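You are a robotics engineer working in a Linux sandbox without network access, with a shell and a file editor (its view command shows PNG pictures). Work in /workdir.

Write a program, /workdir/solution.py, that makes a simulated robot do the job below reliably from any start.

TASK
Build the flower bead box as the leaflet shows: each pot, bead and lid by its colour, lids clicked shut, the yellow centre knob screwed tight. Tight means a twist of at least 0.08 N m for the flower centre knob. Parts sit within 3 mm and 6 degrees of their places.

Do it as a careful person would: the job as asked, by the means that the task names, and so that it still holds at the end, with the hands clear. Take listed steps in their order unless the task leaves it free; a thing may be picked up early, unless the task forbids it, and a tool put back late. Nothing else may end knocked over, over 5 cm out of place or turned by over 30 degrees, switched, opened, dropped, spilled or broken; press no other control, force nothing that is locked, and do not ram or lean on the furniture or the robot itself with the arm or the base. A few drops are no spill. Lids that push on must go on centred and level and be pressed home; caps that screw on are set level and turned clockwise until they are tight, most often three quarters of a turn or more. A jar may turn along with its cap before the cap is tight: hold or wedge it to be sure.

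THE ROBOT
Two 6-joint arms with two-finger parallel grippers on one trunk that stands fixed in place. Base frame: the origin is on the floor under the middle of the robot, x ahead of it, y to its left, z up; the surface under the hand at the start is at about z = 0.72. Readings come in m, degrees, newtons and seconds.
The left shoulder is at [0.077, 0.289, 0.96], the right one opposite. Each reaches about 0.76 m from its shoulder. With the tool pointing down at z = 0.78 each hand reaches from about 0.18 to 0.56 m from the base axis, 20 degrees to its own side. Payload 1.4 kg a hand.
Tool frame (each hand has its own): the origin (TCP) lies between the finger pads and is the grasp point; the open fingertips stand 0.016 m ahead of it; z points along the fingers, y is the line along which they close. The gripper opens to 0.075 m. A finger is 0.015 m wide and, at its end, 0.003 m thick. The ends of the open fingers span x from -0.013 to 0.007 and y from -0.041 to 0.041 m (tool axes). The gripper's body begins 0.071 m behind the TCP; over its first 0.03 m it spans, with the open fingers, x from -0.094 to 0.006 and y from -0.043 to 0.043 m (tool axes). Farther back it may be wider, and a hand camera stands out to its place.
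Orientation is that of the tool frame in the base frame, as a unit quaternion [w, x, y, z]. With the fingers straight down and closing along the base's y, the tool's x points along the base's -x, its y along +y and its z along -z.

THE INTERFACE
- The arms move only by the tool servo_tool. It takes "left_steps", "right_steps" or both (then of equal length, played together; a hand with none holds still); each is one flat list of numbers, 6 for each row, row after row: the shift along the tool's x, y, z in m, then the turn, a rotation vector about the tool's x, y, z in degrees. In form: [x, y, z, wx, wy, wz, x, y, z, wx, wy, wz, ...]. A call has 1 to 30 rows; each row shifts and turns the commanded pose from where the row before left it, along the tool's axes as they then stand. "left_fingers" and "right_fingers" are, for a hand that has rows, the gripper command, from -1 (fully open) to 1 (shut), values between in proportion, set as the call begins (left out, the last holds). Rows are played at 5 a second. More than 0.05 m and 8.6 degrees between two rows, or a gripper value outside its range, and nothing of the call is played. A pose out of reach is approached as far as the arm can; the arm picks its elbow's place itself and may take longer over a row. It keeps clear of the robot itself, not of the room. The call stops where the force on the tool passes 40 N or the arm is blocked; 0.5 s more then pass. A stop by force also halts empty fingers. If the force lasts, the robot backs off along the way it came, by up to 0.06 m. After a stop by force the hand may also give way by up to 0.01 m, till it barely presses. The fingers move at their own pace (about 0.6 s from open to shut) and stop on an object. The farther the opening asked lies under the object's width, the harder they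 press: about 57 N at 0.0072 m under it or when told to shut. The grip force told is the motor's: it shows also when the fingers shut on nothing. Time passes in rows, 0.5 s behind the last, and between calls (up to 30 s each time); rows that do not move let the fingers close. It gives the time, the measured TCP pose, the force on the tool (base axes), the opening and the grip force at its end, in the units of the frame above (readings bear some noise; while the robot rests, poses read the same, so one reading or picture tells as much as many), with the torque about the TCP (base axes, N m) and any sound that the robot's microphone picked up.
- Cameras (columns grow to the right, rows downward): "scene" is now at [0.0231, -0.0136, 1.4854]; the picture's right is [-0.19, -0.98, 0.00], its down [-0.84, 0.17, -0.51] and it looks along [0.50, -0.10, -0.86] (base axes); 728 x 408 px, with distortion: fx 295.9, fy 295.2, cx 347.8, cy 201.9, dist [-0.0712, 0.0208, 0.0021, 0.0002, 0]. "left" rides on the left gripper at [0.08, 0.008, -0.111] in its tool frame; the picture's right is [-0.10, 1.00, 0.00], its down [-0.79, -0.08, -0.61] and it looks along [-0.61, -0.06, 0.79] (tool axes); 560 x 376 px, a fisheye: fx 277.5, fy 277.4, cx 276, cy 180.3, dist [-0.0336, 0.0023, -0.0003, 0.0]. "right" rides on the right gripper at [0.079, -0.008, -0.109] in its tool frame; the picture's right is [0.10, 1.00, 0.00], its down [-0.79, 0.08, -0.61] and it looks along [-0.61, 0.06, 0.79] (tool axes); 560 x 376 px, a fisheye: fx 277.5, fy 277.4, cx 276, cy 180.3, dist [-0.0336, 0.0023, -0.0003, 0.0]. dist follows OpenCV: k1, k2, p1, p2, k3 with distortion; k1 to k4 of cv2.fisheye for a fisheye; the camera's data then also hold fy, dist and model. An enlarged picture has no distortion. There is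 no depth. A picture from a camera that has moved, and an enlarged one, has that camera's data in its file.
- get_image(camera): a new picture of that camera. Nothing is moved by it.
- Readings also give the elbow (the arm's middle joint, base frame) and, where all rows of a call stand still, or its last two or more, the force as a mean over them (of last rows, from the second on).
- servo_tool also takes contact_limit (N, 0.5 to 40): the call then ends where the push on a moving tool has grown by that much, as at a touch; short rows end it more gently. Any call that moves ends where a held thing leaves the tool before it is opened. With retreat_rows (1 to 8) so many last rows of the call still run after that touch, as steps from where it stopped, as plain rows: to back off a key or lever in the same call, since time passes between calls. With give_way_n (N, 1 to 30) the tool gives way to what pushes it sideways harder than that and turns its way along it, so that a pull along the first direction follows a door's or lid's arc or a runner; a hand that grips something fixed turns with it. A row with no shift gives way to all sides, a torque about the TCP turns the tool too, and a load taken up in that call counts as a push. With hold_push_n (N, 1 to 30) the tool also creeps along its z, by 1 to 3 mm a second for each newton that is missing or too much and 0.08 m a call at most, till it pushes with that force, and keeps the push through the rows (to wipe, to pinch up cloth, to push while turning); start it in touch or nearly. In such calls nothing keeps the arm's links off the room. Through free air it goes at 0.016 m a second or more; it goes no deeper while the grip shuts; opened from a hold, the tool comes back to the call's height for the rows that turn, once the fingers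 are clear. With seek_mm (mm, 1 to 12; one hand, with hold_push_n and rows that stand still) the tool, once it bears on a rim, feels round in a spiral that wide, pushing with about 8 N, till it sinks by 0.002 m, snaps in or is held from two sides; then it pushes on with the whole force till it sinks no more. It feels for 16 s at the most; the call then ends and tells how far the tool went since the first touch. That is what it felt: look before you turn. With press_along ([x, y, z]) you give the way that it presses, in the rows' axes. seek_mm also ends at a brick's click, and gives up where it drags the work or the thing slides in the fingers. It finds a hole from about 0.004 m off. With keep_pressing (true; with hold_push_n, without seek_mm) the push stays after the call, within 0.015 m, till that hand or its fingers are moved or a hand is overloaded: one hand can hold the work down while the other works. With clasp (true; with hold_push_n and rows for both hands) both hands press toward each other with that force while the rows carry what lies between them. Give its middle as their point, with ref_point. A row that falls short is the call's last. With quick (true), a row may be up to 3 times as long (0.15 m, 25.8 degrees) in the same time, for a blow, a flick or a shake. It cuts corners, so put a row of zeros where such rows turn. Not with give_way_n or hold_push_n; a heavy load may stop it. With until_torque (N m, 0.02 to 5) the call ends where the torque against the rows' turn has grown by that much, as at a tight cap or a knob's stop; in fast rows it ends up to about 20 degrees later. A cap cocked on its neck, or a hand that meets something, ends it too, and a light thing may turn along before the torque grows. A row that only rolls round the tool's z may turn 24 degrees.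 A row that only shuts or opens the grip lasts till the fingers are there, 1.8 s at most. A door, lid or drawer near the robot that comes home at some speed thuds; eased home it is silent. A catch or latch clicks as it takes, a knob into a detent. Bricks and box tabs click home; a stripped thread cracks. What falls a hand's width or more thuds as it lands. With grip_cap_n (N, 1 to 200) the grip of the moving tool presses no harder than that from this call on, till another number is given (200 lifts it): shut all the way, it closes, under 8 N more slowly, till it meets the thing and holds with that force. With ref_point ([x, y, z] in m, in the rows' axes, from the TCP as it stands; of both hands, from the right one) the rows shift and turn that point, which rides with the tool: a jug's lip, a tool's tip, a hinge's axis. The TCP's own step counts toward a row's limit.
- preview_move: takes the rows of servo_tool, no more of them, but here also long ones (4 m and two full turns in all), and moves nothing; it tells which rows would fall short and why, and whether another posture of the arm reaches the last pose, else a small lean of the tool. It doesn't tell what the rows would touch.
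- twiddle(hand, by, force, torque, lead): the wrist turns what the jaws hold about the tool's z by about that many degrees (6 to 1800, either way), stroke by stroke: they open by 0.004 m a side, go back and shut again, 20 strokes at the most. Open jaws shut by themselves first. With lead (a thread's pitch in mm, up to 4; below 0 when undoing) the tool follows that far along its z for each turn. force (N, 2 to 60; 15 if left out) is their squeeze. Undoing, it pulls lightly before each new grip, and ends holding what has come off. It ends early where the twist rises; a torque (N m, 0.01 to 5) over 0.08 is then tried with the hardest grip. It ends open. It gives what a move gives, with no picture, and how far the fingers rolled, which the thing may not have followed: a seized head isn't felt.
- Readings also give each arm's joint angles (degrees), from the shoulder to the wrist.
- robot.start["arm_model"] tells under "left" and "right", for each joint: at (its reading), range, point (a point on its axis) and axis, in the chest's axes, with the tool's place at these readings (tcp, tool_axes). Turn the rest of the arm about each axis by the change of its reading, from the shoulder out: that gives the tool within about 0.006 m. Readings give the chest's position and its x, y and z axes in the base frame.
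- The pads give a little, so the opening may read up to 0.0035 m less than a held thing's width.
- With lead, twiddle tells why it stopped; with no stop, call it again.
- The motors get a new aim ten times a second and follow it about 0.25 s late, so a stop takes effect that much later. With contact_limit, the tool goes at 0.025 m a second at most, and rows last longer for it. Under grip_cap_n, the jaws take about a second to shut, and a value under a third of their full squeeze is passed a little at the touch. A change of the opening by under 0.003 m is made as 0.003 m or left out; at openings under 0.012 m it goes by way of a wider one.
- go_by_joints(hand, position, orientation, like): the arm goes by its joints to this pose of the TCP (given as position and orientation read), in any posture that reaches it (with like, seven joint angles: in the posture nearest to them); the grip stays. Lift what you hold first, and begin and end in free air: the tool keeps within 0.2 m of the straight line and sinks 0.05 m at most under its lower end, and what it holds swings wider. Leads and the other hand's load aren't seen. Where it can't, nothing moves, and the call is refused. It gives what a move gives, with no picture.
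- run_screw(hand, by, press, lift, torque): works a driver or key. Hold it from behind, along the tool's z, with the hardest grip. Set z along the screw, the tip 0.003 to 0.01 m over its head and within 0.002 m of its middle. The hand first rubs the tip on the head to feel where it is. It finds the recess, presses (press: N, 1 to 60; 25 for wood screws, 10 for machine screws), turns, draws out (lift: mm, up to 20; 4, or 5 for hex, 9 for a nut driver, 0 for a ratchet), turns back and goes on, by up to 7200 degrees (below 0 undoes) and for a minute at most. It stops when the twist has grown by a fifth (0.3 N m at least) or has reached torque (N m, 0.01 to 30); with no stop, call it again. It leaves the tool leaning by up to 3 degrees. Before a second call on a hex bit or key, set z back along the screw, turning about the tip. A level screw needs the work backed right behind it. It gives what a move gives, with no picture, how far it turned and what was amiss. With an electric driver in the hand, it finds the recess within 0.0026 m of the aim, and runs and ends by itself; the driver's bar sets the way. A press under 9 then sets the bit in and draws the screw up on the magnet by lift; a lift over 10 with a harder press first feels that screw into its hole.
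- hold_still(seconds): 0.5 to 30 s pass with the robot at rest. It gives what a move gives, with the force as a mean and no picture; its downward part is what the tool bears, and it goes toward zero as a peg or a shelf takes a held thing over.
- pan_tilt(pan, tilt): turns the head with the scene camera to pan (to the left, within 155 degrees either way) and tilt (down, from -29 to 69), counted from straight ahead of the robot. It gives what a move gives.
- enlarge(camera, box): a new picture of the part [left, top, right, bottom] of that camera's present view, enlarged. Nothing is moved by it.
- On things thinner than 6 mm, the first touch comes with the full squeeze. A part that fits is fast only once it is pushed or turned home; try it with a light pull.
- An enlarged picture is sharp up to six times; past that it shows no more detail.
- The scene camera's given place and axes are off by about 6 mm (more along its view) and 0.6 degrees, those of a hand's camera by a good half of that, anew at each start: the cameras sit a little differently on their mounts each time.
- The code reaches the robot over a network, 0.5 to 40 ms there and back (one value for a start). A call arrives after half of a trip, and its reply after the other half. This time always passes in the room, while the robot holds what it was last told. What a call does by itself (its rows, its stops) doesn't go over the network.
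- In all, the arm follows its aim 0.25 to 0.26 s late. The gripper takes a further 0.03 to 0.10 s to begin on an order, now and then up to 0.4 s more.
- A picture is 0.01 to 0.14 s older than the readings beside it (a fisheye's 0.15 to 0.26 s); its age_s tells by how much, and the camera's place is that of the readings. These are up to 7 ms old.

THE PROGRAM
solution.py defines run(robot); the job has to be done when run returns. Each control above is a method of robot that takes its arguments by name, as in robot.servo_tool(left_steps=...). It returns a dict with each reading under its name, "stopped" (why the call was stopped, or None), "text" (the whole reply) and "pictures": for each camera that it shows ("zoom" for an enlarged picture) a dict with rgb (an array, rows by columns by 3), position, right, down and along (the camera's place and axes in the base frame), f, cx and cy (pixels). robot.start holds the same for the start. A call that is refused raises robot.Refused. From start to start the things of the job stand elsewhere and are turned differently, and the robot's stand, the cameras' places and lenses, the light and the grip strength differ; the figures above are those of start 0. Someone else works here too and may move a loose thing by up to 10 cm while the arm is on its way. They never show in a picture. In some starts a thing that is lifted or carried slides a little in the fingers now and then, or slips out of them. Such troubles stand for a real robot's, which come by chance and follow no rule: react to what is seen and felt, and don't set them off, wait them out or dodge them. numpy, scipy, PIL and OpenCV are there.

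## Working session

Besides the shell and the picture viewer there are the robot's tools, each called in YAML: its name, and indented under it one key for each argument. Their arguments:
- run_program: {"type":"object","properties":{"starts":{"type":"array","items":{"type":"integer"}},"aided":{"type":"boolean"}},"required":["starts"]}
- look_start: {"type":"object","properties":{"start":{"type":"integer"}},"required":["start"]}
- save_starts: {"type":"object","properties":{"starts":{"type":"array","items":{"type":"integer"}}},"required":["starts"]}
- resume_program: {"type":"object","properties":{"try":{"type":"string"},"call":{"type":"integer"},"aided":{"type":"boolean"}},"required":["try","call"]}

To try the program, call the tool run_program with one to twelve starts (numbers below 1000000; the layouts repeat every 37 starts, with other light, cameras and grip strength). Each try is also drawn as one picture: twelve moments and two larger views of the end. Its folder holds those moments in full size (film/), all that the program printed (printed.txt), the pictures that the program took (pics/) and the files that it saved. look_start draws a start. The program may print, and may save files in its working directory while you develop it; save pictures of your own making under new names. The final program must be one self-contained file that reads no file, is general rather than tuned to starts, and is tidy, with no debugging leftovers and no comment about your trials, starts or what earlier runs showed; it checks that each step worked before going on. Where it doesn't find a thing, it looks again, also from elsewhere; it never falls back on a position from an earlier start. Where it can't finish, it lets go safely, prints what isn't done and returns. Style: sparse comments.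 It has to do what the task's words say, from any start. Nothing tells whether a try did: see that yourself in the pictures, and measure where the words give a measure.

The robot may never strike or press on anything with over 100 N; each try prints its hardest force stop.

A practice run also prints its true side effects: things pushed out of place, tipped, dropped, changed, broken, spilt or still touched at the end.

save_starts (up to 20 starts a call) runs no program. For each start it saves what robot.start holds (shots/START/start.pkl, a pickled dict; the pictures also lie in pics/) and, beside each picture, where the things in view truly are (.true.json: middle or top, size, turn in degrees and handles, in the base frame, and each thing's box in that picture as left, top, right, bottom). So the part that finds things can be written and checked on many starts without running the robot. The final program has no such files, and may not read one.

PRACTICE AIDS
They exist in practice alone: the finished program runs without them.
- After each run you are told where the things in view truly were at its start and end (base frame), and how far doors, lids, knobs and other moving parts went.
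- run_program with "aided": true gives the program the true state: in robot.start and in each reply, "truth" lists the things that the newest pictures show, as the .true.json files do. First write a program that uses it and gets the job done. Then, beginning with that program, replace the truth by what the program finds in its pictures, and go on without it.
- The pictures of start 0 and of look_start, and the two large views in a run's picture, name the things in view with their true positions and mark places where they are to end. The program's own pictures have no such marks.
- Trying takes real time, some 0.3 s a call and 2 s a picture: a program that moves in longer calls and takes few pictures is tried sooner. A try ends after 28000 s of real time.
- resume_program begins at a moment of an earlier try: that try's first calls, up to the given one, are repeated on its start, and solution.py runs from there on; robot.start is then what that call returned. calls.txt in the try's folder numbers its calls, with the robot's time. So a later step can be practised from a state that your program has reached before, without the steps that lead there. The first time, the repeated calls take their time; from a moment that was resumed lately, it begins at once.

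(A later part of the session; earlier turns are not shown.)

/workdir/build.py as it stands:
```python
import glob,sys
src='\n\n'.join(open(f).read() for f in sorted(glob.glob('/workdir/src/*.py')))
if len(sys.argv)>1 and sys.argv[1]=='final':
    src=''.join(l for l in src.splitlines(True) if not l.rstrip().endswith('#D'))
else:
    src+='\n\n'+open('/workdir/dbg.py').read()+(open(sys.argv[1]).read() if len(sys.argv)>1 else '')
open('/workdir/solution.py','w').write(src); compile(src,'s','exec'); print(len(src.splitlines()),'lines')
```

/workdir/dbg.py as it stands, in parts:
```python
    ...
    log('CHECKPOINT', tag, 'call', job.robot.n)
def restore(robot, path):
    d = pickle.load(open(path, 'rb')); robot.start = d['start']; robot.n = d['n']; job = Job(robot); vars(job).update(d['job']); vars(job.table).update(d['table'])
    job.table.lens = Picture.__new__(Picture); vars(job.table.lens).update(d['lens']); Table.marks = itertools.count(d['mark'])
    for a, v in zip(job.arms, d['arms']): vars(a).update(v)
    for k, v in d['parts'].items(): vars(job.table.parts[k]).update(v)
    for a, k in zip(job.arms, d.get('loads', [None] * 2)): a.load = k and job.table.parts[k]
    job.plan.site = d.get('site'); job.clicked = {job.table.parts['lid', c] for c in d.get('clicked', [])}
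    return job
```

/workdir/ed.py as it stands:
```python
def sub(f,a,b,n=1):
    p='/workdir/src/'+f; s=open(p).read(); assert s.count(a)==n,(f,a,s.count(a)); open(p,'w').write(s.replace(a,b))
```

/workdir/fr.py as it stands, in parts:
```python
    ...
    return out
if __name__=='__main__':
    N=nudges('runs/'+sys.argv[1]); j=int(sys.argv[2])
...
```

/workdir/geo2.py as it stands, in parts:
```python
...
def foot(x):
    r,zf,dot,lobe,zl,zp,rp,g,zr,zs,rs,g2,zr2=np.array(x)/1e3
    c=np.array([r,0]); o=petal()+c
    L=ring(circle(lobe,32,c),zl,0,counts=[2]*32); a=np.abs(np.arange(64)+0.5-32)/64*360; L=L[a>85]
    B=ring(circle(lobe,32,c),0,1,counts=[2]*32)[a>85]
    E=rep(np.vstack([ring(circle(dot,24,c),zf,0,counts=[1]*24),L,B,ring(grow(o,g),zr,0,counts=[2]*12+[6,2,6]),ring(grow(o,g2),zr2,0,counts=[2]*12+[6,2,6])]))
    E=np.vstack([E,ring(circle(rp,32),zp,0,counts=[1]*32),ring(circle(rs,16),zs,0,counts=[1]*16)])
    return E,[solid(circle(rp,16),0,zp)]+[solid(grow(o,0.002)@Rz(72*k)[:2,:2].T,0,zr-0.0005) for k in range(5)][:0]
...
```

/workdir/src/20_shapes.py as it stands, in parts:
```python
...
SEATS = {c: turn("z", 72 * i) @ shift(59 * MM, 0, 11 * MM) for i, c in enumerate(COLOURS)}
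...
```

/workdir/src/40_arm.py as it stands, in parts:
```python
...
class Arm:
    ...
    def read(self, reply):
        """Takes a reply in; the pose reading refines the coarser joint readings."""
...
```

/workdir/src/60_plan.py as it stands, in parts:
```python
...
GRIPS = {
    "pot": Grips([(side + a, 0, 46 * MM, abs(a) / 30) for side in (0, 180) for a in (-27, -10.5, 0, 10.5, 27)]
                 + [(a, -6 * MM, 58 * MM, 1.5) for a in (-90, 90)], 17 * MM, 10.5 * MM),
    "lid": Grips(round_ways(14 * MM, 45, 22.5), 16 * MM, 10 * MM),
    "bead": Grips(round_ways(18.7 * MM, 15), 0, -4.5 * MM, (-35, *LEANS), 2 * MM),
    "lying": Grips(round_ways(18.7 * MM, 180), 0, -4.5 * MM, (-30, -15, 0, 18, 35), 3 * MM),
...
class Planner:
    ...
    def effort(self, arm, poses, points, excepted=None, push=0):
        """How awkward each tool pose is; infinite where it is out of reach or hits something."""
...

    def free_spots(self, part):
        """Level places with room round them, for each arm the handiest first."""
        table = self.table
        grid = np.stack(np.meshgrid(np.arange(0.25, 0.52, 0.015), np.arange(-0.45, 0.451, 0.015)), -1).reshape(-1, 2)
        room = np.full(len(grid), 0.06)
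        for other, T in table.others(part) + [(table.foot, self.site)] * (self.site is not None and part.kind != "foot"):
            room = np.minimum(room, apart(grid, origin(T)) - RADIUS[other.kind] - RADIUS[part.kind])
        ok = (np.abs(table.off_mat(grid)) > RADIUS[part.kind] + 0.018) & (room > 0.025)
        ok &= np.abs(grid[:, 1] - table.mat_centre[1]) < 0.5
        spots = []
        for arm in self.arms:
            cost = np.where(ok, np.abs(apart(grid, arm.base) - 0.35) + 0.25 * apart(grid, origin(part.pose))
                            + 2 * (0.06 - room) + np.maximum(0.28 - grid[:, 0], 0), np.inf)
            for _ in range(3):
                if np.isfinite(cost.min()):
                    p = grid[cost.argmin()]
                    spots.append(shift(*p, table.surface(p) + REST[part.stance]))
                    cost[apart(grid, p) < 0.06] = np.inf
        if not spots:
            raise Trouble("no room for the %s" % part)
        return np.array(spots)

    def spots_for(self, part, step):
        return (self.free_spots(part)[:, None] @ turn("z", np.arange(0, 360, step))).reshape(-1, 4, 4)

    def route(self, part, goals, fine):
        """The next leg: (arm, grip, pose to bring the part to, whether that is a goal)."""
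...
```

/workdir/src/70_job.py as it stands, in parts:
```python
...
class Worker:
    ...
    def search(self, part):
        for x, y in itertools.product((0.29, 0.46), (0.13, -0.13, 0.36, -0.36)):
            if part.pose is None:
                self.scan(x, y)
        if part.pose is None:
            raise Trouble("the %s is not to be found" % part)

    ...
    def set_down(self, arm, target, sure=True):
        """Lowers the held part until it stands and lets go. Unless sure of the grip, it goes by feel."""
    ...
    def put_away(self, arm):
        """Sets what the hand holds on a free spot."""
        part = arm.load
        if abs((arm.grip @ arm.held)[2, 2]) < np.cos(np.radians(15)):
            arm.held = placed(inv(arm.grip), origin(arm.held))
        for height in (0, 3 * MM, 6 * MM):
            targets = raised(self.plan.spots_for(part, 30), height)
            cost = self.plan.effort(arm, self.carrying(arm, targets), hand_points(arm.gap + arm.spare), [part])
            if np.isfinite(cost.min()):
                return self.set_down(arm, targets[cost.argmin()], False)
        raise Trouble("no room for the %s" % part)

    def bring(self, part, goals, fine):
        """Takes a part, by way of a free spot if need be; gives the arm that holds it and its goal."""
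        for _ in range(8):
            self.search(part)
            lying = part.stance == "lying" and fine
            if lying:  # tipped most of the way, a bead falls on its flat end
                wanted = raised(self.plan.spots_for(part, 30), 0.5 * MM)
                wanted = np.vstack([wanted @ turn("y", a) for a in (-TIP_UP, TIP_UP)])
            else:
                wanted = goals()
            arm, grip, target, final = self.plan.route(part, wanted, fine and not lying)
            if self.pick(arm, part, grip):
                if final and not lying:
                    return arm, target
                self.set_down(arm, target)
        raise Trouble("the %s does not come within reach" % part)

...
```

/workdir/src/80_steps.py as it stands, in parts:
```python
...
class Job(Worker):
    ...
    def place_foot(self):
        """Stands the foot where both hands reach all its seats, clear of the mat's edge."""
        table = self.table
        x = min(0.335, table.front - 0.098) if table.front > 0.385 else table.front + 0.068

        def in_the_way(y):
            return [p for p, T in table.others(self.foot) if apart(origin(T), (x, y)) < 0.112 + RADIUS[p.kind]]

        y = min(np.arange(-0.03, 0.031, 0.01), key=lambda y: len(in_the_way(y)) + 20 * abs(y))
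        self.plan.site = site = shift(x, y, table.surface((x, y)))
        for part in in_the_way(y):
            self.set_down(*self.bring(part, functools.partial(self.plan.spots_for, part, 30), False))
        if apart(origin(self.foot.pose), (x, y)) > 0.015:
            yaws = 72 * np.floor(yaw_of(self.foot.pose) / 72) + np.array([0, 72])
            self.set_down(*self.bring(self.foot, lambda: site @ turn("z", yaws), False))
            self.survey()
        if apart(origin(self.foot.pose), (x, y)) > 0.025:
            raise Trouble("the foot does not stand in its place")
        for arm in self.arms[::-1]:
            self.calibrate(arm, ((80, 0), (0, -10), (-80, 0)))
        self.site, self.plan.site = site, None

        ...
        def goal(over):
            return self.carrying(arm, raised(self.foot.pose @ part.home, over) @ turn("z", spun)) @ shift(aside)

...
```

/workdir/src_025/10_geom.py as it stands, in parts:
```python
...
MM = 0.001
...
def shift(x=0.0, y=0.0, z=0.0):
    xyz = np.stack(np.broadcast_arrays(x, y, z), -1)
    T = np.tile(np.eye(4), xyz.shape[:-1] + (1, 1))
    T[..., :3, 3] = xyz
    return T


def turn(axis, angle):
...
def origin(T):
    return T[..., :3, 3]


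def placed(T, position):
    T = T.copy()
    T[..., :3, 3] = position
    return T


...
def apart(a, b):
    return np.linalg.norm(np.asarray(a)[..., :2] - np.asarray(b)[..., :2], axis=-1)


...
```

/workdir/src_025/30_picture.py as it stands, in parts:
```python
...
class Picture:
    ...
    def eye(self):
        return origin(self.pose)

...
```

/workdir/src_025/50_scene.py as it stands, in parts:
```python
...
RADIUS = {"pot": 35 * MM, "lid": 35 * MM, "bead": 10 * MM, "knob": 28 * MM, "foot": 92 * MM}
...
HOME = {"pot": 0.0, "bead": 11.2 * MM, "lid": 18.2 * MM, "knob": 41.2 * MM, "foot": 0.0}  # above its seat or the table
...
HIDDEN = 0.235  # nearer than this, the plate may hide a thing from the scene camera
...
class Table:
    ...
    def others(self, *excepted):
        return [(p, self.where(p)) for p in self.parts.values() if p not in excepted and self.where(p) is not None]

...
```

```bash
cd /workdir && python3 - <<'E'
from ed import sub
sub('60_plan.py','''    def free_spots(self, part):
        """Level places with room round them, for each arm the handiest first."""''','''    def obstacle(self, part):
        """A loose neighbour that leaves no way to take the part, if there is one."""
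        grips = GRIPS[part.stance]
        loose = [other for other, _ in self.table.others(part, self.table.foot) if other.fitted is None]
        near = [None] + sorted(loose, key=lambda other: apart(origin(other.pose), origin(part.pose)))[:4]
        for n, other in enumerate(near):
            costs = [self.effort(arm, part.frame @ grips.poses, grips.points, [part, *near[:n + 1]]) for arm in self.arms]
            if np.isfinite(costs).any():
                return other

    def free_spots(self, part):
        """Level places with room round them, for each arm the handiest first."""''')
sub('60_plan.py','''    def spots_for(self, part, step):
        return (self.free_spots(part)[:, None] @ turn("z", np.arange(0, 360, step))).reshape(-1, 4, 4)
''','''    def spots_for(self, part, away_from=None):
        spots = self.free_spots(part)
        if away_from is not None:
            distance = apart(origin(spots), origin(away_from.pose))
            spots = spots[distance >= min(0.14, distance.max())]
        return (spots[:, None] @ turn("z", np.arange(0, 360, 30))).reshape(-1, 4, 4)
''')
sub('70_job.py','self.plan.spots_for(part, 30), height)','self.plan.spots_for(part), height)')
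sub('70_job.py','self.plan.spots_for(part, 30), 0.5 * MM)','self.plan.spots_for(part), 0.5 * MM)')
sub('70_job.py','''    def bring(self, part, goals, fine):
        """Takes a part, by way of a free spot if need be; gives the arm that holds it and its goal."""
        for _ in range(8):
            self.search(part)
''','''    def set_aside(self, part, away_from=None):
        goals = functools.partial(self.plan.spots_for, part, away_from)
        self.set_down(*self.bring(part, goals, False, away_from is None))

    def bring(self, part, goals, fine, make_room=True):
        """Takes a part, by way of a free spot if need be; gives the arm that holds it and its goal."""
        for _ in range(8):
            self.search(part)
            obstacle = make_room and self.plan.obstacle(part)
            if obstacle:
                self.set_aside(obstacle, part)
                continue
''')
sub('80_steps.py','''            return [p for p, T in table.others(self.foot) if apart(origin(T), (x, y)) < 0.112 + RADIUS[p.kind]]
''','''            return [part for part, T in sorted(table.others(self.foot), key=lambda item: -item[1][0, 3])
                    if apart(origin(T), (x, y)) < 0.112 + RADIUS[part.kind] or T[0, 3] < HIDDEN - 0.01]
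''')
sub('80_steps.py','''            self.set_down(*self.bring(part, functools.partial(self.plan.spots_for, part, 30), False))
''','''            self.set_aside(part)
''')
E
cat > t9.py <<'E'
from lib import *
import lib
src=open('dbg.py').read()
exec(src[src.index('def restore'):])
class Rb: pass
def load(path):
    job=restore(Rb(),path)
    for a in job.arms: a.stick=np.zeros((2,6))
    for p in job.table.parts.values(): p.home=SEATS.get(p.colour,np.eye(4))@shift(z=HOME[p.kind])
    return job
if __name__=='__main__':
  for s in (46,55):
    job=load(f'runs/025_start{s}/ck_findingtheparts.pkl'); t=job.table
    print(s,'front',t.front,'foot',origin(t.foot.pose),[(str(p),origin(T)[:2].round(3).tolist()) for p,T in t.others() if T[0,3]<0.33])
    p=t.parts['bead','purple']; keep=p.pose
    x = min(0.335, t.front - 0.098) if t.front > 0.385 else t.front + 0.068
    job.plan.site=shift(x,0,0.72)
    for xx in (keep[0,3],0.175,0.17,0.165,0.16):
        p.pose=placed(keep,[xx,keep[1,3],keep[2,3]]); t0=time.time()
        print(xx,'obstacle',job.plan.obstacle(p),round(time.time()-t0,2))
        try: job.plan.route(p,job.plan.spots_for(p),False)
        except Trouble as e: print(e)
E
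python3 t9.py
```

```text
46 front 0.3634534132331464 foot [ 0.5188 -0.1413  0.726 ] [('red bead', [0.327, 0.041]), ('purple bead', [0.178, -0.02])]
0.1775097510595568 obstacle None 0.06
route purple bead 5.965475690797048 left grip 15.0 -28.0 [0.25   0.     0.7282] 0.0 True
0.175 obstacle None 0.06
route purple bead 5.97208471006772 left grip 0.0 -28.0 [0.25   0.     0.7282] 29.999999999999996 True
0.17 obstacle None 0.06
route purple bead 7.215809289352222 left grip 0.0 -28.0 [0.25   0.     0.7282] 29.999999999999996 True
0.165 obstacle None 0.06
route purple bead 11.356339618229356 left grip 30.0 -35.0 [0.25   0.     0.7282] 0.0 True
0.16 obstacle None 0.06
route purple bead 11.356339618229356 left grip 15.0 -35.0 [0.25   0.     0.7282] 29.999999999999996 True
55 front 0.3471691192540638 foot [0.4604 0.0147 0.726 ] [('red bead', [0.285, 0.134]), ('purple bead', [0.183, 0.138]), ('orange bead', [0.29, -0.172])]
0.18271484314032255 obstacle None 0.05
route purple bead 5.965475690797048 left grip 30.0 -28.0 [0.25   0.015  0.7282] 0.0 True
0.175 obstacle None 0.05
route purple bead 5.965475690797048 left grip 0.0 -28.0 [0.25   0.015  0.7282] 29.999999999999996 True
0.17 obstacle None 0.05
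route purple bead 6.0365820257962595 left grip 0.0 -28.0 [0.25   0.015  0.7282] 29.999999999999996 True
0.165 obstacle None 0.05
route purple bead 11.356339618229356 left grip 30.0 -35.0 [0.25   0.015  0.7282] 29.999999999999996 True
0.16 obstacle None 0.05
route purple bead 11.356339618229356 left grip 15.0 -35.0 [0.295  0.075  0.7282] 29.999999999999996 True
```

```bash
cd /workdir && cat > t10.py <<'E'
from t9 import *
job=load('runs/025_start46/ck_thefoot.pkl'); t=job.table
print([(str(p),origin(T)[:2].round(3).tolist()) for p,T in t.others()])
p=t.parts['bead','purple']
a=t.parts['pot','red']; b=t.parts['pot','blue']; c=t.parts['lid','red']
a.pose=shift(0.24,-0.02,0.72)@turn('z',90)
print(job.plan.obstacle(p))
b.pose=shift(0.185,0.03,0.72); c.pose=shift(0.185,-0.065,0.72)
o=job.plan.obstacle(p); print(o)
if o:
    print(job.plan.route(o,job.plan.spots_for(o,p),False)[2][:3,3])
for q in t.parts.values():
    if q is not t.foot and q.pose is not None: print(q, job.plan.obstacle(q),end='; ')
E
python3 t10.py; python3 build.py drv3.py
```

```text
[('red pot', [0.501, 0.108]), ('purple pot', [0.495, 0.198]), ('blue pot', [0.284, 0.138]), ('teal pot', [0.412, 0.277]), ('orange pot', [0.41, 0.148]), ('red bead', [0.327, 0.041]), ('purple bead', [0.178, -0.02]), ('blue bead', [0.267, 0.0]), ('teal bead', [0.369, -0.225]), ('orange bead', [0.34, -0.292]), ('red lid', [0.414, -0.362]), ('purple lid', [0.414, -0.449]), ('blue lid', [0.505, -0.377]), ('teal lid', [0.504, -0.291]), ('orange lid', [0.511, -0.484]), ('yellow knob', [0.4, -0.554]), ('pink foot', [0.431, -0.031])]
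red pot
red pot
route red pot 2.085486568463663 left grip 180.0 12.0 [0.28  0.135 0.72 ] 59.99999999999999 True
[0.28  0.135 0.72 ]
red pot None; purple pot None; blue pot None; teal pot None; orange pot None; red bead None; purple bead red pot; blue bead None; teal bead None; orange bead None; red lid None; purple lid None; blue lid None; teal lid None; orange lid None; yellow knob None; 1820 lines
```

run_program:
  starts: [46,55,45,42,83,92,75,77,80,81,84,85]
  aided: true

```text
start 46: the program ran to its end; ended at 1458 s after 972 calls; force stops 0; side effects: none; picture: runs/028_start46/film.png
truly, at the start (base frame, m): flower box foot middle [0.476, -0.13, 0.751], turned -90.0 degrees; round bead middle [0.321, 0.044, 0.728], turned 120.0 degrees; petal pot middle [0.4, 0.153, 0.738], turned -120.0 degrees; petal pot middle [0.485, 0.196, 0.738], turned -50.0 degrees; round bead middle [0.333, -0.286, 0.728], turned -79.0 degrees; round bead middle [0.36, -0.22, 0.734], turned -132.0 degrees; petal pot middle [0.489, 0.112, 0.738], turned -105.0 degrees; petal pot middle [0.457, 0.015, 0.738], turned 46.0 degrees; round bead middle [0.385, -0.015, 0.734], turned -90.0 degrees; petal pot middle [0.408, 0.273, 0.738], turned 11.0 degrees; round bead middle [0.181, -0.022, 0.728], turned 90.0 degrees; petal lid middle [0.399, -0.357, 0.738], turned -75.0 degrees; petal lid middle [0.494, -0.477, 0.738], turned -73.0 degrees; petal lid middle [0.489, -0.284, 0.738], turned -100.0 degrees; petal lid middle [0.49, -0.373, 0.738], turned -65.0 degrees; petal lid middle [0.399, -0.438, 0.738], turned -110.0 degrees
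truly, at the end (base frame, m): flower box foot middle [0.427, -0.028, 0.751], turned -90.0 degrees; petal pot middle [0.439, -0.079, 0.749], turned -161.0 degrees; petal pot middle [0.438, 0.022, 0.749], turned -18.0 degrees; round bead middle [0.441, -0.084, 0.749], turned -179.0 degrees; round bead middle [0.375, -0.063, 0.749], turned 80.0 degrees; petal pot middle [0.475, -0.028, 0.749], turned -89.0 degrees; petal pot middle [0.379, 0.002, 0.749], turned 55.0 degrees; petal pot middle [0.38, -0.059, 0.749], turned 127.0 degrees; round bead middle [0.439, 0.028, 0.749], turned -54.0 degrees; petal lid middle [0.475, -0.028, 0.767], turned -89.0 degrees; petal lid middle [0.439, -0.079, 0.767], turned -161.0 degrees; petal lid middle [0.38, -0.059, 0.767], turned 127.0 degrees; petal lid middle [0.379, 0.002, 0.767], turned 55.0 degrees; petal lid middle [0.438, 0.022, 0.767], turned -18.0 degrees; flower centre knob middle [0.422, -0.028, 0.775], turned -115.0 degrees
Trouble with the purple bead: the purple bead is not where it was
The box is built.

start 55: the program ran to its end; ended at 1674 s after 1178 calls; force stops 0; side effects: none; picture: runs/028_start55/film.png
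truly, at the start (base frame, m): flower box foot middle [0.476, 0.02, 0.751], turned -90.0 degrees; round bead middle [0.295, 0.14, 0.728], turned 12.0 degrees; petal pot middle [0.387, 0.311, 0.738], turned -17.0 degrees; petal pot middle [0.485, 0.346, 0.738], turned -50.0 degrees; round bead middle [0.297, -0.163, 0.728], turned -167.0 degrees; round bead middle [0.385, -0.095, 0.734], turned -90.0 degrees; petal pot middle [0.489, 0.262, 0.738], turned -105.0 degrees; petal pot middle [0.46, 0.172, 0.738], turned -117.0 degrees; round bead middle [0.356, 0.055, 0.734], turned 97.0 degrees; petal pot middle [0.399, 0.389, 0.738], turned -80.0 degrees; round bead middle [0.189, 0.145, 0.728], turned 48.0 degrees; petal lid middle [0.395, -0.156, 0.738], turned 178.0 degrees; petal lid middle [0.485, -0.312, 0.738], turned -125.0 degrees; petal lid middle [0.489, -0.134, 0.738], turned -100.0 degrees; petal lid middle [0.49, -0.223, 0.738], turned -65.0 degrees; petal lid middle [0.399, -0.288, 0.738], turned -110.0 degrees
truly, at the end (base frame, m): flower box foot middle [0.432, 0.03, 0.751], turned -89.0 degrees; round bead middle [0.486, 0.032, 0.749], turned 12.0 degrees; petal pot middle [0.444, -0.02, 0.749], turned -160.0 degrees; petal pot middle [0.442, 0.081, 0.749], turned -17.0 degrees; round bead middle [0.446, -0.026, 0.749], turned 169.0 degrees; round bead middle [0.38, -0.005, 0.749], turned 128.0 degrees; petal pot middle [0.479, 0.032, 0.749], turned -89.0 degrees; petal pot middle [0.383, 0.061, 0.749], turned 56.0 degrees; round bead middle [0.378, 0.065, 0.749], turned -17.0 degrees; petal pot middle [0.385, -0.002, 0.749], turned 127.0 degrees; round bead middle [0.443, 0.086, 0.749], turned 126.0 degrees; petal lid middle [0.479, 0.032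, 0.767], turned -88.0 degrees; petal lid middle [0.444, -0.02, 0.767], turned -160.0 degrees; petal lid middle [0.385, -0.002, 0.767], turned 127.0 degrees; petal lid middle [0.383, 0.061, 0.767], turned 56.0 degrees; petal lid middle [0.442, 0.081, 0.767], turned -18.0 degrees
Trouble with the red lid: the red lid does not go in
Trouble with the knob: no room to turn the knob
The box is built.

start 45: the program ran to its end; ended at 1437 s after 961 calls; force stops 0; side effects: none; picture: runs/028_start45/film.png
truly, at the start (base frame, m): flower box foot middle [0.526, -0.08, 0.751], turned -90.0 degrees; round bead middle [0.3, 0.113, 0.728], turned 143.0 degrees; petal pot middle [0.445, 0.203, 0.738], turned -7.0 degrees; petal pot middle [0.535, 0.246, 0.738], turned -50.0 degrees; round bead middle [0.423, -0.239, 0.734], turned 132.0 degrees; round bead middle [0.435, -0.195, 0.734], turned -90.0 degrees; petal pot middle [0.539, 0.162, 0.738], turned -105.0 degrees; petal pot middle [0.51, 0.069, 0.738], turned -95.0 degrees; round bead middle [0.416, -0.023, 0.734], turned -91.0 degrees; petal pot middle [0.492, 0.333, 0.738], turned 3.0 degrees; round bead middle [0.393, 0.192, 0.728], turned -81.0 degrees; petal lid middle [0.449, -0.307, 0.738], turned -75.0 degrees; petal lid middle [0.535, -0.412, 0.738], turned -125.0 degrees; petal lid middle [0.539, -0.234, 0.738], turned -100.0 degrees; petal lid middle [0.54, -0.323, 0.738], turned -65.0 degrees; petal lid middle [0.449, -0.388, 0.738], turned -110.0 degrees
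truly, at the end (base frame, m): flower box foot middle [0.31, -0.002, 0.745], turned -18.0 degrees; round bead middle [0.326, 0.049, 0.743], turned -131.0 degrees; petal pot middle [0.361, -0.008, 0.743], turned -91.0 degrees; petal pot middle [0.266, 0.024, 0.743], turned 54.0 degrees; round bead middle [0.367, -0.008, 0.743], turned 132.0 degrees; round bead middle [0.326, -0.064, 0.743], turned -164.0 degrees; petal pot middle [0.325, 0.043, 0.743], turned -18.0 degrees; petal pot middle [0.266, -0.038, 0.743], turned 126.0 degrees; petal pot middle [0.325, -0.058, 0.743], turned -162.0 degrees; round bead middle [0.261, 0.027, 0.743], turned -162.0 degrees; petal lid middle [0.325, 0.043, 0.761], turned -19.0 degrees; petal lid middle [0.361, -0.008, 0.761], turned -90.0 degrees; petal lid middle [0.325, -0.058, 0.761], turned -162.0 degrees; petal lid middle [0.266, -0.038, 0.761], turned 126.0 degrees; petal lid middle [0.266, 0.024, 0.761], turned 54.0 degrees; flower centre knob middle [0.309, -0.007, 0.769], turned 40.0 degrees
Trouble with the teal lid: the teal lid is not where it was
The box is built.

start 42: the program ran to its end; ended at 1540 s after 1075 calls; force stops 0; side effects: none; picture: runs/028_start42/film.png
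truly, at the start (base frame, m): flower box foot middle [0.476, 0.02, 0.751], turned -90.0 degrees; round bead middle [0.274, 0.189, 0.728], turned 96.0 degrees; petal pot middle [0.383, 0.297, 0.738], turned -37.0 degrees; petal pot middle [0.485, 0.346, 0.738], turned -50.0 degrees; round bead middle [0.368, -0.135, 0.734], turned -2.0 degrees; round bead middle [0.308, -0.122, 0.728], turned -86.0 degrees; petal pot middle [0.489, 0.262, 0.738], turned -105.0 degrees; petal pot middle [0.489, 0.173, 0.738], turned -70.0 degrees; round bead middle [0.36, 0.13, 0.734], turned -9.0 degrees; petal pot middle [0.395, 0.441, 0.738], turned -122.0 degrees; round bead middle [0.341, 0.228, 0.728], turned -11.0 degrees; petal lid middle [0.399, -0.207, 0.738], turned -75.0 degrees; petal lid middle [0.485, -0.312, 0.738], turned -125.0 degrees; petal lid middle [0.489, -0.134, 0.738], turned -100.0 degrees; petal lid middle [0.49, -0.223, 0.738], turned -65.0 degrees; petal lid middle [0.402, -0.296, 0.738], turned -179.0 degrees
truly, at the end (base frame, m): flower box foot middle [0.425, -0.001, 0.751], turned -90.0 degrees; round bead middle [0.478, -0.001, 0.749], turned -158.0 degrees; petal pot middle [0.435, -0.051, 0.749], turned -162.0 degrees; petal pot middle [0.435, 0.05, 0.749], turned -18.0 degrees; round bead middle [0.438, -0.056, 0.749], turned 9.0 degrees; round bead middle [0.372, -0.035, 0.749], turned -155.0 degrees; petal pot middle [0.472, 0.0, 0.749], turned -89.0 degrees; petal pot middle [0.376, 0.031, 0.749], turned 54.0 degrees; round bead middle [0.371, 0.034, 0.749], turned 136.0 degrees; petal pot middle [0.376, -0.032, 0.749], turned 126.0 degrees; petal lid middle [0.472, 0.0, 0.767], turned -89.0 degrees; petal lid middle [0.435, -0.051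, 0.767], turned -161.0 degrees; petal lid middle [0.376, -0.032, 0.767], turned 126.0 degrees; petal lid middle [0.376, 0.031, 0.767], turned 54.0 degrees; petal lid middle [0.435, 0.05, 0.767], turned -17.0 degrees; flower centre knob middle [0.419, 0.0, 0.775], turned 104.0 degrees
Trouble with the blue pot: the blue pot is not where it was
Trouble with the purple lid: the purple lid does not go in
The box is built.

start 83: the program ran to its end; ended at 1670 s after 1154 calls; force stops 0; side effects: none; picture: runs/028_start83/film.png
truly, at the start (base frame, m): flower box foot middle [0.476, -0.13, 0.751], turned -90.0 degrees; round bead middle [0.321, 0.044, 0.728], turned 120.0 degrees; petal pot middle [0.4, 0.153, 0.738], turned -120.0 degrees; petal pot middle [0.485, 0.196, 0.738], turned -50.0 degrees; round bead middle [0.333, -0.286, 0.728], turned -79.0 degrees; round bead middle [0.36, -0.22, 0.734], turned -132.0 degrees; petal pot middle [0.489, 0.112, 0.738], turned -105.0 degrees; petal pot middle [0.457, 0.015, 0.738], turned 46.0 degrees; round bead middle [0.385, -0.015, 0.734], turned -90.0 degrees; petal pot middle [0.408, 0.273, 0.738], turned 11.0 degrees; round bead middle [0.181, -0.022, 0.728], turned 90.0 degrees; petal lid middle [0.399, -0.357, 0.738], turned -75.0 degrees; petal lid middle [0.494, -0.477, 0.738], turned -73.0 degrees; petal lid middle [0.489, -0.284, 0.738], turned -100.0 degrees; petal lid middle [0.49, -0.373, 0.738], turned -65.0 degrees; petal lid middle [0.399, -0.438, 0.738], turned -110.0 degrees
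truly, at the end (base frame, m): flower box foot middle [0.425, -0.021, 0.751], turned -89.0 degrees; petal pot middle [0.436, -0.072, 0.749], turned -161.0 degrees; petal pot middle [0.435, 0.029, 0.749], turned -17.0 degrees; round bead middle [0.437, -0.078, 0.749], turned -150.0 degrees; round bead middle [0.373, -0.057, 0.749], turned 96.0 degrees; petal pot middle [0.472, -0.021, 0.749], turned -89.0 degrees; petal pot middle [0.375, 0.009, 0.749], turned 54.0 degrees; petal pot middle [0.377, -0.053, 0.749], turned 127.0 degrees; round bead middle [0.436, 0.034, 0.749], turned -103.0 degrees; petal lid middle [0.472, -0.021, 0.767], turned -89.0 degrees; petal lid middle [0.436, -0.072, 0.767], turned -161.0 degrees; petal lid middle [0.377, -0.053, 0.767], turned 127.0 degrees; petal lid middle [0.375, 0.009, 0.767], turned 53.0 degrees; petal lid middle [0.435, 0.029, 0.767], turned -17.0 degrees; flower centre knob middle [0.419, -0.022, 0.775], turned -114.0 degrees
Trouble with the foot: stopped in row 24 (left hand): the held thing left the tool; the commanded pose is now the measured one
Trouble with the red pot: the red pot is not where it was
The box is built.

start 92: the program ran to its end; ended at 1469 s after 986 calls; force stops 0; side effects: none; picture: runs/028_start92/film.png
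truly, at the start (base frame, m): flower box foot middle [0.476, 0.02, 0.751], turned -90.0 degrees; round bead middle [0.295, 0.14, 0.728], turned 12.0 degrees; petal pot middle [0.387, 0.311, 0.738], turned -17.0 degrees; petal pot middle [0.485, 0.346, 0.738], turned -50.0 degrees; round bead middle [0.297, -0.163, 0.728], turned -167.0 degrees; round bead middle [0.385, -0.095, 0.734], turned -90.0 degrees; petal pot middle [0.489, 0.262, 0.738], turned -105.0 degrees; petal pot middle [0.46, 0.172, 0.738], turned -117.0 degrees; round bead middle [0.356, 0.055, 0.734], turned 97.0 degrees; petal pot middle [0.399, 0.389, 0.738], turned -80.0 degrees; round bead middle [0.189, 0.145, 0.728], turned 48.0 degrees; petal lid middle [0.395, -0.156, 0.738], turned 178.0 degrees; petal lid middle [0.485, -0.312, 0.738], turned -125.0 degrees; petal lid middle [0.489, -0.134, 0.738], turned -100.0 degrees; petal lid middle [0.49, -0.223, 0.738], turned -65.0 degrees; petal lid middle [0.399, -0.288, 0.738], turned -110.0 degrees
truly, at the end (base frame, m): flower box foot middle [0.432, 0.032, 0.751], turned -89.0 degrees; round bead middle [0.485, 0.033, 0.749], turned 11.0 degrees; petal pot middle [0.443, -0.018, 0.749], turned -161.0 degrees; petal pot middle [0.443, 0.083, 0.749], turned -16.0 degrees; round bead middle [0.446, -0.024, 0.749], turned 123.0 degrees; round bead middle [0.379, -0.003, 0.749], turned 109.0 degrees; petal pot middle [0.48, 0.033, 0.749], turned -89.0 degrees; petal pot middle [0.383, 0.062, 0.749], turned 55.0 degrees; round bead middle [0.378, 0.065, 0.749], turned 30.0 degrees; petal pot middle [0.384, 0.0, 0.749], turned 127.0 degrees; round bead middle [0.445, 0.089, 0.749], turned 1.0 degrees; petal lid middle [0.48, 0.033, 0.767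], turned -89.0 degrees; petal lid middle [0.443, -0.018, 0.767], turned -161.0 degrees; petal lid middle [0.384, 0.0, 0.767], turned 127.0 degrees; petal lid middle [0.383, 0.062, 0.767], turned 54.0 degrees; petal lid middle [0.442, 0.083, 0.767], turned -18.0 degrees
Trouble with the knob: no room to turn the knob
The box is built.

start 75: the program ran to its end; ended at 1302 s after 875 calls; force stops 0; side effects: none; picture: runs/028_start75/film.png
truly, at the start (base frame, m): flower box foot middle [0.476, -0.03, 0.751], turned -90.0 degrees; round bead middle [0.411, 0.165, 0.734], turned -31.0 degrees; petal pot middle [0.4, 0.253, 0.738], turned -120.0 degrees; petal pot middle [0.485, 0.296, 0.738], turned -50.0 degrees; round bead middle [0.395, -0.195, 0.734], turned -90.0 degrees; round bead middle [0.299, -0.174, 0.728], turned 2.0 degrees; petal pot middle [0.489, 0.212, 0.738], turned -105.0 degrees; petal pot middle [0.489, 0.123, 0.738], turned -70.0 degrees; round bead middle [0.296, 0.132, 0.728], turned -16.0 degrees; petal pot middle [0.411, 0.386, 0.738], turned -122.0 degrees; round bead middle [0.233, 0.157, 0.728], turned 60.0 degrees; petal lid middle [0.399, -0.257, 0.738], turned -75.0 degrees; petal lid middle [0.475, -0.349, 0.738], turned 104.0 degrees; petal lid middle [0.489, -0.184, 0.738], turned -100.0 degrees; petal lid middle [0.49, -0.273, 0.738], turned -65.0 degrees; petal lid middle [0.377, -0.358, 0.738], turned -91.0 degrees
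truly, at the end (base frame, m): flower box foot middle [0.428, -0.005, 0.751], turned -90.0 degrees; round bead middle [0.482, -0.005, 0.749], turned 101.0 degrees; petal pot middle [0.439, -0.055, 0.749], turned -162.0 degrees; petal pot middle [0.439, 0.046, 0.749], turned -18.0 degrees; round bead middle [0.44, -0.061, 0.749], turned -168.0 degrees; round bead middle [0.374, -0.04, 0.749], turned -142.0 degrees; petal pot middle [0.475, -0.005, 0.749], turned -89.0 degrees; petal pot middle [0.38, 0.026, 0.749], turned 54.0 degrees; round bead middle [0.375, 0.03, 0.749], turned 125.0 degrees; petal pot middle [0.379, -0.036, 0.749], turned 127.0 degrees; round bead middle [0.441, 0.052, 0.749], turned -124.0 degrees; petal lid middle [0.475, -0.005, 0.767], turned -89.0 degrees; petal lid middle [0.439, -0.055, 0.767], turned -162.0 degrees; petal lid middle [0.379, -0.036, 0.767], turned 127.0 degrees; petal lid middle [0.38, 0.026, 0.767], turned 53.0 degrees; petal lid middle [0.439, 0.046, 0.767], turned -18.0 degrees
The box is built.

start 77: the program ran to its end; ended at 1406 s after 952 calls; force stops 0; side effects: none; picture: runs/028_start77/film.png
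truly, at the start (base frame, m): flower box foot middle [0.526, -0.08, 0.751], turned -90.0 degrees; round bead middle [0.286, 0.045, 0.728], turned -175.0 degrees; petal pot middle [0.45, 0.203, 0.738], turned -120.0 degrees; petal pot middle [0.533, 0.233, 0.738], turned 77.0 degrees; round bead middle [0.371, -0.31, 0.728], turned -26.0 degrees; round bead middle [0.435, -0.195, 0.734], turned -90.0 degrees; petal pot middle [0.539, 0.162, 0.738], turned -105.0 degrees; petal pot middle [0.539, 0.073, 0.738], turned -70.0 degrees; round bead middle [0.453, 0.037, 0.734], turned 39.0 degrees; petal pot middle [0.43, 0.308, 0.738], turned 166.0 degrees; round bead middle [0.374, 0.189, 0.728], turned -75.0 degrees; petal lid middle [0.449, -0.307, 0.738], turned -75.0 degrees; petal lid middle [0.535, -0.412, 0.738], turned -125.0 degrees; petal lid middle [0.539, -0.234, 0.738], turned -100.0 degrees; petal lid middle [0.54, -0.323, 0.738], turned -65.0 degrees; petal lid middle [0.449, -0.388, 0.738], turned -110.0 degrees
truly, at the end (base frame, m): flower box foot middle [0.312, 0.007, 0.745], turned -18.0 degrees; round bead middle [0.328, 0.057, 0.743], turned -105.0 degrees; petal pot middle [0.363, 0.001, 0.743], turned -90.0 degrees; petal pot middle [0.267, 0.033, 0.743], turned 54.0 degrees; round bead middle [0.369, 0.001, 0.743], turned -19.0 degrees; round bead middle [0.327, -0.055, 0.743], turned -175.0 degrees; petal pot middle [0.326, 0.051, 0.743], turned -18.0 degrees; petal pot middle [0.268, -0.03, 0.743], turned 126.0 degrees; round bead middle [0.263, -0.034, 0.743], turned -91.0 degrees; petal pot middle [0.326, -0.049, 0.743], turned -161.0 degrees; round bead middle [0.262, 0.037, 0.743], turned 67.0 degrees; petal lid middle [0.326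, 0.051, 0.761], turned -18.0 degrees; petal lid middle [0.363, 0.001, 0.761], turned -90.0 degrees; petal lid middle [0.326, -0.049, 0.761], turned -161.0 degrees; petal lid middle [0.268, -0.03, 0.761], turned 126.0 degrees; petal lid middle [0.267, 0.033, 0.761], turned 54.0 degrees
The box is built.

start 80: the program ran to its end; ended at 1432 s after 979 calls; force stops 0; side effects: none; picture: runs/028_start80/film.png
truly, at the start (base frame, m): flower box foot middle [0.576, -0.08, 0.751], turned -90.0 degrees; round bead middle [0.469, 0.09, 0.734], turned -173.0 degrees; petal pot middle [0.5, 0.203, 0.738], turned -120.0 degrees; petal pot middle [0.585, 0.246, 0.738], turned -50.0 degrees; round bead middle [0.535, -0.252, 0.734], turned -7.0 degrees; round bead middle [0.442, -0.186, 0.729], turned 95.0 degrees; petal pot middle [0.589, 0.162, 0.738], turned -105.0 degrees; petal pot middle [0.589, 0.073, 0.738], turned -70.0 degrees; round bead middle [0.485, 0.035, 0.734], turned -90.0 degrees; petal pot middle [0.566, 0.342, 0.738], turned 36.0 degrees; round bead middle [0.464, 0.134, 0.734], turned 15.0 degrees; petal lid middle [0.499, -0.307, 0.738], turned -75.0 degrees; petal lid middle [0.589, -0.403, 0.738], turned 83.0 degrees; petal lid middle [0.588, -0.215, 0.738], turned -11.0 degrees; petal lid middle [0.59, -0.323, 0.738], turned -65.0 degrees; petal lid middle [0.499, -0.388, 0.738], turned -110.0 degrees
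truly, at the end (base frame, m): flower box foot middle [0.332, -0.006, 0.745], turned -90.0 degrees; round bead middle [0.384, -0.007, 0.743], turned -178.0 degrees; petal pot middle [0.342, -0.057, 0.743], turned -162.0 degrees; petal pot middle [0.342, 0.044, 0.743], turned -18.0 degrees; round bead middle [0.344, -0.063, 0.743], turned -78.0 degrees; round bead middle [0.278, -0.041, 0.743], turned 80.0 degrees; petal pot middle [0.379, -0.006, 0.743], turned -91.0 degrees; petal pot middle [0.283, 0.025, 0.743], turned 54.0 degrees; round bead middle [0.278, 0.028, 0.743], turned -42.0 degrees; petal pot middle [0.283, -0.037, 0.743], turned 125.0 degrees; round bead middle [0.344, 0.05, 0.743], turned 87.0 degrees; petal lid middle [0.379, -0.006, 0.761], turned -91.0 degrees; petal lid middle [0.342, -0.057, 0.761], turned -163.0 degrees; petal lid middle [0.283, -0.037, 0.761], turned 124.0 degrees; petal lid middle [0.283, 0.025, 0.761], turned 55.0 degrees; petal lid middle [0.342, 0.044, 0.761], turned -20.0 degrees
The box is built.

start 81: the program ran to its end; ended at 1354 s after 907 calls; force stops 0; side effects: none; picture: runs/028_start81/film.png
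truly, at the start (base frame, m): flower box foot middle [0.526, -0.08, 0.751], turned -90.0 degrees; round bead middle [0.3, 0.056, 0.728], turned 28.0 degrees; petal pot middle [0.45, 0.203, 0.738], turned -120.0 degrees; petal pot middle [0.549, 0.314, 0.738], turned 117.0 degrees; round bead middle [0.393, -0.225, 0.728], turned 91.0 degrees; round bead middle [0.389, -0.175, 0.729], turned -89.0 degrees; petal pot middle [0.539, 0.162, 0.738], turned -105.0 degrees; petal pot middle [0.504, 0.083, 0.738], turned -157.0 degrees; round bead middle [0.435, 0.035, 0.734], turned -90.0 degrees; petal pot middle [0.441, 0.338, 0.738], turned 119.0 degrees; round bead middle [0.333, 0.148, 0.728], turned 41.0 degrees; petal lid middle [0.449, -0.307, 0.738], turned -75.0 degrees; petal lid middle [0.535, -0.412, 0.738], turned -125.0 degrees; petal lid middle [0.539, -0.234, 0.738], turned -100.0 degrees; petal lid middle [0.54, -0.323, 0.738], turned -65.0 degrees; petal lid middle [0.449, -0.388, 0.738], turned -110.0 degrees
truly, at the end (base frame, m): flower box foot middle [0.311, -0.012, 0.745], turned -164.0 degrees; round bead middle [0.326, -0.063, 0.743], turned -2.0 degrees; petal pot middle [0.266, -0.036, 0.743], turned 124.0 degrees; petal pot middle [0.362, -0.008, 0.743], turned -92.0 degrees; round bead middle [0.261, -0.039, 0.743], turned 81.0 degrees; round bead middle [0.264, 0.03, 0.743], turned 166.0 degrees; petal pot middle [0.324, -0.057, 0.743], turned -164.0 degrees; petal pot middle [0.327, 0.043, 0.743], turned -20.0 degrees; round bead middle [0.329, 0.048, 0.743], turned -21.0 degrees; petal pot middle [0.268, 0.026, 0.743], turned 51.0 degrees; round bead middle [0.368, -0.007, 0.743], turned 39.0 degrees; petal lid middle [0.324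, -0.057, 0.761], turned -163.0 degrees; petal lid middle [0.266, -0.036, 0.761], turned 124.0 degrees; petal lid middle [0.268, 0.026, 0.761], turned 52.0 degrees; petal lid middle [0.327, 0.043, 0.761], turned -20.0 degrees; petal lid middle [0.362, -0.008, 0.761], turned -92.0 degrees
The box is built.

start 84: the program ran to its end; ended at 1431 s after 991 calls; force stops 0; side effects: none; picture: runs/028_start84/film.png
truly, at the start (base frame, m): flower box foot middle [0.526, -0.13, 0.751], turned -90.0 degrees; round bead middle [0.349, 0.051, 0.728], turned 37.0 degrees; petal pot middle [0.45, 0.153, 0.738], turned -120.0 degrees; petal pot middle [0.532, 0.187, 0.738], turned 90.0 degrees; round bead middle [0.352, -0.253, 0.728], turned -69.0 degrees; round bead middle [0.435, -0.245, 0.734], turned -90.0 degrees; petal pot middle [0.539, 0.112, 0.738], turned -105.0 degrees; petal pot middle [0.539, 0.023, 0.738], turned -70.0 degrees; round bead middle [0.407, -0.079, 0.734], turned 161.0 degrees; petal pot middle [0.471, 0.288, 0.738], turned 111.0 degrees; round bead middle [0.43, 0.042, 0.734], turned 164.0 degrees; petal lid middle [0.453, -0.31, 0.738], turned -11.0 degrees; petal lid middle [0.535, -0.462, 0.738], turned -125.0 degrees; petal lid middle [0.539, -0.284, 0.738], turned -100.0 degrees; petal lid middle [0.54, -0.373, 0.738], turned -65.0 degrees; petal lid middle [0.449, -0.438, 0.738], turned -110.0 degrees
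truly, at the end (base frame, m): flower box foot middle [0.316, -0.003, 0.745], turned -90.0 degrees; round bead middle [0.37, -0.004, 0.743], turned 35.0 degrees; petal pot middle [0.327, -0.054, 0.743], turned -162.0 degrees; petal pot middle [0.327, 0.047, 0.743], turned -18.0 degrees; round bead middle [0.329, -0.06, 0.743], turned -142.0 degrees; round bead middle [0.263, -0.038, 0.743], turned 140.0 degrees; petal pot middle [0.364, -0.003, 0.743], turned -90.0 degrees; petal pot middle [0.268, 0.028, 0.743], turned 54.0 degrees; petal pot middle [0.268, -0.034, 0.743], turned 126.0 degrees; round bead middle [0.329, 0.053, 0.743], turned 61.0 degrees; petal lid middle [0.364, -0.003, 0.761], turned -91.0 degrees; petal lid middle [0.327, -0.054, 0.761], turned -161.0 degrees; petal lid middle [0.268, -0.034, 0.761], turned 126.0 degrees; petal lid middle [0.268, 0.028, 0.761], turned 54.0 degrees; petal lid middle [0.327, 0.047, 0.761], turned -19.0 degrees; flower centre knob middle [0.311, -0.003, 0.769], turned -170.0 degrees
Trouble with the teal pot: the teal pot is not where it was
The box is built.

start 85: the program ran to its end; ended at 1929 s after 1346 calls; force stops 0; side effects: none; picture: runs/028_start85/film.png
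truly, at the start (base frame, m): flower box foot middle [0.476, -0.13, 0.751], turned -90.0 degrees; round bead middle [0.359, 0.043, 0.734], turned -103.0 degrees; petal pot middle [0.391, 0.157, 0.738], turned 153.0 degrees; petal pot middle [0.485, 0.196, 0.738], turned -50.0 degrees; round bead middle [0.32, -0.319, 0.728], turned -175.0 degrees; round bead middle [0.385, -0.245, 0.734], turned -90.0 degrees; petal pot middle [0.482, 0.105, 0.738], turned 162.0 degrees; petal pot middle [0.483, 0.007, 0.738], turned -111.0 degrees; round bead middle [0.385, -0.015, 0.734], turned -90.0 degrees; petal pot middle [0.399, 0.239, 0.738], turned -80.0 degrees; round bead middle [0.422, 0.076, 0.734], turned -162.0 degrees; petal lid middle [0.399, -0.357, 0.738], turned -75.0 degrees; petal lid middle [0.485, -0.462, 0.738], turned -125.0 degrees; petal lid middle [0.489, -0.284, 0.738], turned -100.0 degrees; petal lid middle [0.49, -0.373, 0.738], turned -65.0 degrees; petal lid middle [0.399, -0.438, 0.738], turned -110.0 degrees
truly, at the end (base frame, m): flower box foot middle [0.408, -0.224, 0.751], turned -17.0 degrees; round bead middle [0.424, -0.174, 0.749], turned -31.0 degrees; petal pot middle [0.46, -0.229, 0.749], turned -89.0 degrees; petal pot middle [0.363, -0.199, 0.749], turned 55.0 degrees; round bead middle [0.466, -0.228, 0.749], turned -70.0 degrees; round bead middle [0.426, -0.286, 0.749], turned -139.0 degrees; petal pot middle [0.422, -0.179, 0.749], turned -16.0 degrees; petal pot middle [0.364, -0.261, 0.749], turned 126.0 degrees; petal pot middle [0.424, -0.28, 0.749], turned -161.0 degrees; round bead middle [0.359, -0.195, 0.749], turned -140.0 degrees; petal lid middle [0.422, -0.179, 0.767], turned -16.0 degrees; petal lid middle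 [0.46, -0.228, 0.767], turned -90.0 degrees; petal lid middle [0.424, -0.28, 0.767], turned -161.0 degrees; petal lid middle [0.365, -0.262, 0.767], turned 125.0 degrees; petal lid middle [0.363, -0.199, 0.767], turned 55.0 degrees; flower centre knob middle [0.407, -0.23, 0.781], turned -151.0 degrees
Trouble with the orange lid: the orange lid does not go in
Trouble with the knob: the thread does not take
Trouble with the knob: the yellow knob does not line up
Trouble with the knob: the foot is not where it was
Trouble with the knob: the foot is not where it was
Trouble with the knob: the foot is not where it was
Trouble with the knob: the foot is not where it was
Trouble with the knob: the foot is not where it was
Trouble with the knob: the foot is not where it was
Stopped: the foot is not where it was. Not done: [('the knob', <bound method Job.screw_knob of <<run_path>.Job object at 0x7f46cfdbe3c0>>)].
```

```bash
cd /workdir; grep -nE "STEP|TROUBLE|foot at|KNOB|FITTED" runs/028_start85/log.txt | tail -60; cat lg.sh; python3 stats.py 028 | grep -E "'looks'|'n'\)|'time'|press"
```

```text
788:624 STEP the red bead real 1046 cpu 67
853:667 FITTED red bead 0.819 [-0.22  0.27 -0.  ] [-0.1  0.2 -0. ]
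855:667 STEP the purple bead real 1117 cpu 70
926:710 FITTED purple bead 0.906 [-0.16 -0.19  0.  ] [0.8 0.7 0. ]
928:710 STEP the blue bead real 1189 cpu 74
1001:758 FITTED blue bead 0.865 [ 0.14 -0.62  0.  ] [-0.4  0.1  0. ]
1003:758 STEP the teal bead real 1276 cpu 78
1072:815 FITTED teal bead 0.938 [ 0.1  -0.26 -0.  ] [ 0.4  0.4 -0. ]
1074:815 STEP the orange bead real 1375 cpu 82
1151:866 FITTED orange bead 0.917 [ 0.32  0.45 -0.  ] [-0.5  0.6  0. ]
1153:866 STEP the red lid real 1470 cpu 86
1216:911 FITTED red lid 0.911 [1.86 1.2  0.15] [-0.5  0.9 -0.2]
1218:911 STEP the purple lid real 1568 cpu 88
1275:954 FITTED purple lid 0.903 [-0.16  0.03  1.53] [-0.6 -2.1  2.9]
1277:954 STEP the blue lid real 1659 cpu 91
1437:1053 FITTED blue lid 0.971 [-0.22 -0.61  1.2 ] [-1.2 -0.2 -1.8]
1439:1053 STEP the teal lid real 1925 cpu 96
1506:1103 FITTED teal lid 0.949 [0.09 0.93 0.08] [1.1 1.1 0.8]
1508:1103 STEP the orange lid real 2044 cpu 98
1731:1225 TROUBLE the orange lid does not go in
1732:1225 STEP the orange lid real 2409 cpu 105
1742:1254   foot at [ 0.4321 -0.0013  0.7281] -1.038 0.88
1749:1254 STEP the orange lid real 2453 cpu 107
1818:1305 FITTED orange lid 0.981 [0.37 0.36 0.9 ] [ 1.2 -0.7 -0.2]
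1820:1305 STEP the knob real 2573 cpu 110
1872:1350 KNOB 0.847 [-1.3012 -0.2693 47.8292] 1.677 -0.575
1878:1363 KNOB 0.82 [-1.2272 -0.2885 47.4522] 1.173 -0.634
1890:1380 KNOB 0.854 [-1.3491 -0.3118 47.4851] 1.48 -0.605
1898:1394 KNOB 0.843 [-1.4068 -0.3919 47.3724] 1.578 -0.628
1910:1411 KNOB 0.86 [-0.7662 -0.3484 45.841 ] 0.819 -0.686
1918:1425 KNOB 0.862 [-1.3926 -0.37   46.9967] 1.759 -0.625
1922:1430 TROUBLE the thread does not take
1923:1430 STEP the knob real 2831 cpu 116
1924:1442   foot at [ 0.4327 -0.0013  0.7274] -0.706 0.728
1925:1442 STEP the knob real 2854 cpu 118
2079:1531 TROUBLE the yellow knob does not line up
2080:1531 STEP the knob real 3163 cpu 124
2092:1568   foot at [ 0.4024 -0.2724  0.7274] -78.982 0.746
2093:1568 STEP the knob real 3285 cpu 126
2117:1593 TROUBLE the foot is not where it was
2118:1593 STEP the knob real 3336 cpu 128
2130:1630   foot at [ 0.3026 -0.0707  0.7213] 145.502 0.731
2131:1630 STEP the knob real 3459 cpu 129
2157:1660 TROUBLE the foot is not where it was
2158:1660 STEP the knob real 3519 cpu 132
2170:1696   foot at [ 0.4118 -0.2276  0.7279] 104.693 0.805
2171:1696 STEP the knob real 3621 cpu 134
2191:1719 TROUBLE the foot is not where it was
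2192:1719 STEP the knob real 3663 cpu 136
2204:1752   foot at [ 0.306  -0.064   0.7217] 95.232 0.722
2205:1752 STEP the knob real 3766 cpu 137
2225:1779 TROUBLE the foot is not where it was
2226:1779 STEP the knob real 3827 cpu 140
2238:1813   foot at [ 0.4132 -0.2807  0.7274] 101.595 0.818
2239:1813 STEP the knob real 3926 cpu 142
2263:1838 TROUBLE the foot is not where it was
2264:1838 STEP the knob real 3975 cpu 144
2276:1873   foot at [ 0.3043 -0.0601  0.7212] 163.552 0.717
2277:1873 STEP the knob real 4082 cpu 145
2297:1897 TROUBLE the foot is not where it was
#!/bin/bash
# lg.sh RUN FROM TO [extra filter]
awk -v a=${2:-0} -v b=${3:-99999} '$1>=a && $1<=b' runs/$1*/log.txt | grep -v -E "${4:-settle|nudge|learn|in hand|see }|drift|joints allow[^|]*$|stops so far: [0-9]+, the hardest at [0-9]+ N$|CHECKPOINT" | cut -c1-170
('bead', 'looks') 60 mean 1.55 sd 0.67 min 1 max 4
('bead', 'n') 60 mean 1.05 sd 0.22 min 1 max 2
('bead', 'time') 60 mean 52.7 sd 11.23 min 38.0 max 95.0
('knob', 'looks') 12 mean 1.08 sd 0.28 min 1 max 2
('knob', 'n') 12 mean 1.0 sd 0.0 min 1 max 1
('knob', 'time') 12 mean 353.75 sd 70.72 min 125.0 max 410.0
('lid', 'looks') 63 mean 1.84 sd 1.3 min 1 max 7
('lid', 'n') 63 mean 1.24 sd 0.58 min 1 max 3
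('lid', 'press') 60 mean 20.5 sd 2.6 min 13.0 max 25.0
('lid', 'time') 63 mean 57.4 sd 17.37 min 40.0 max 122.0
('pot', 'looks') 60 mean 1.53 sd 0.74 min 1 max 4
('pot', 'n') 60 mean 1.05 sd 0.22 min 1 max 2
('pot', 'time') 60 mean 50.92 sd 13.02 min 37.0 max 99.0
```

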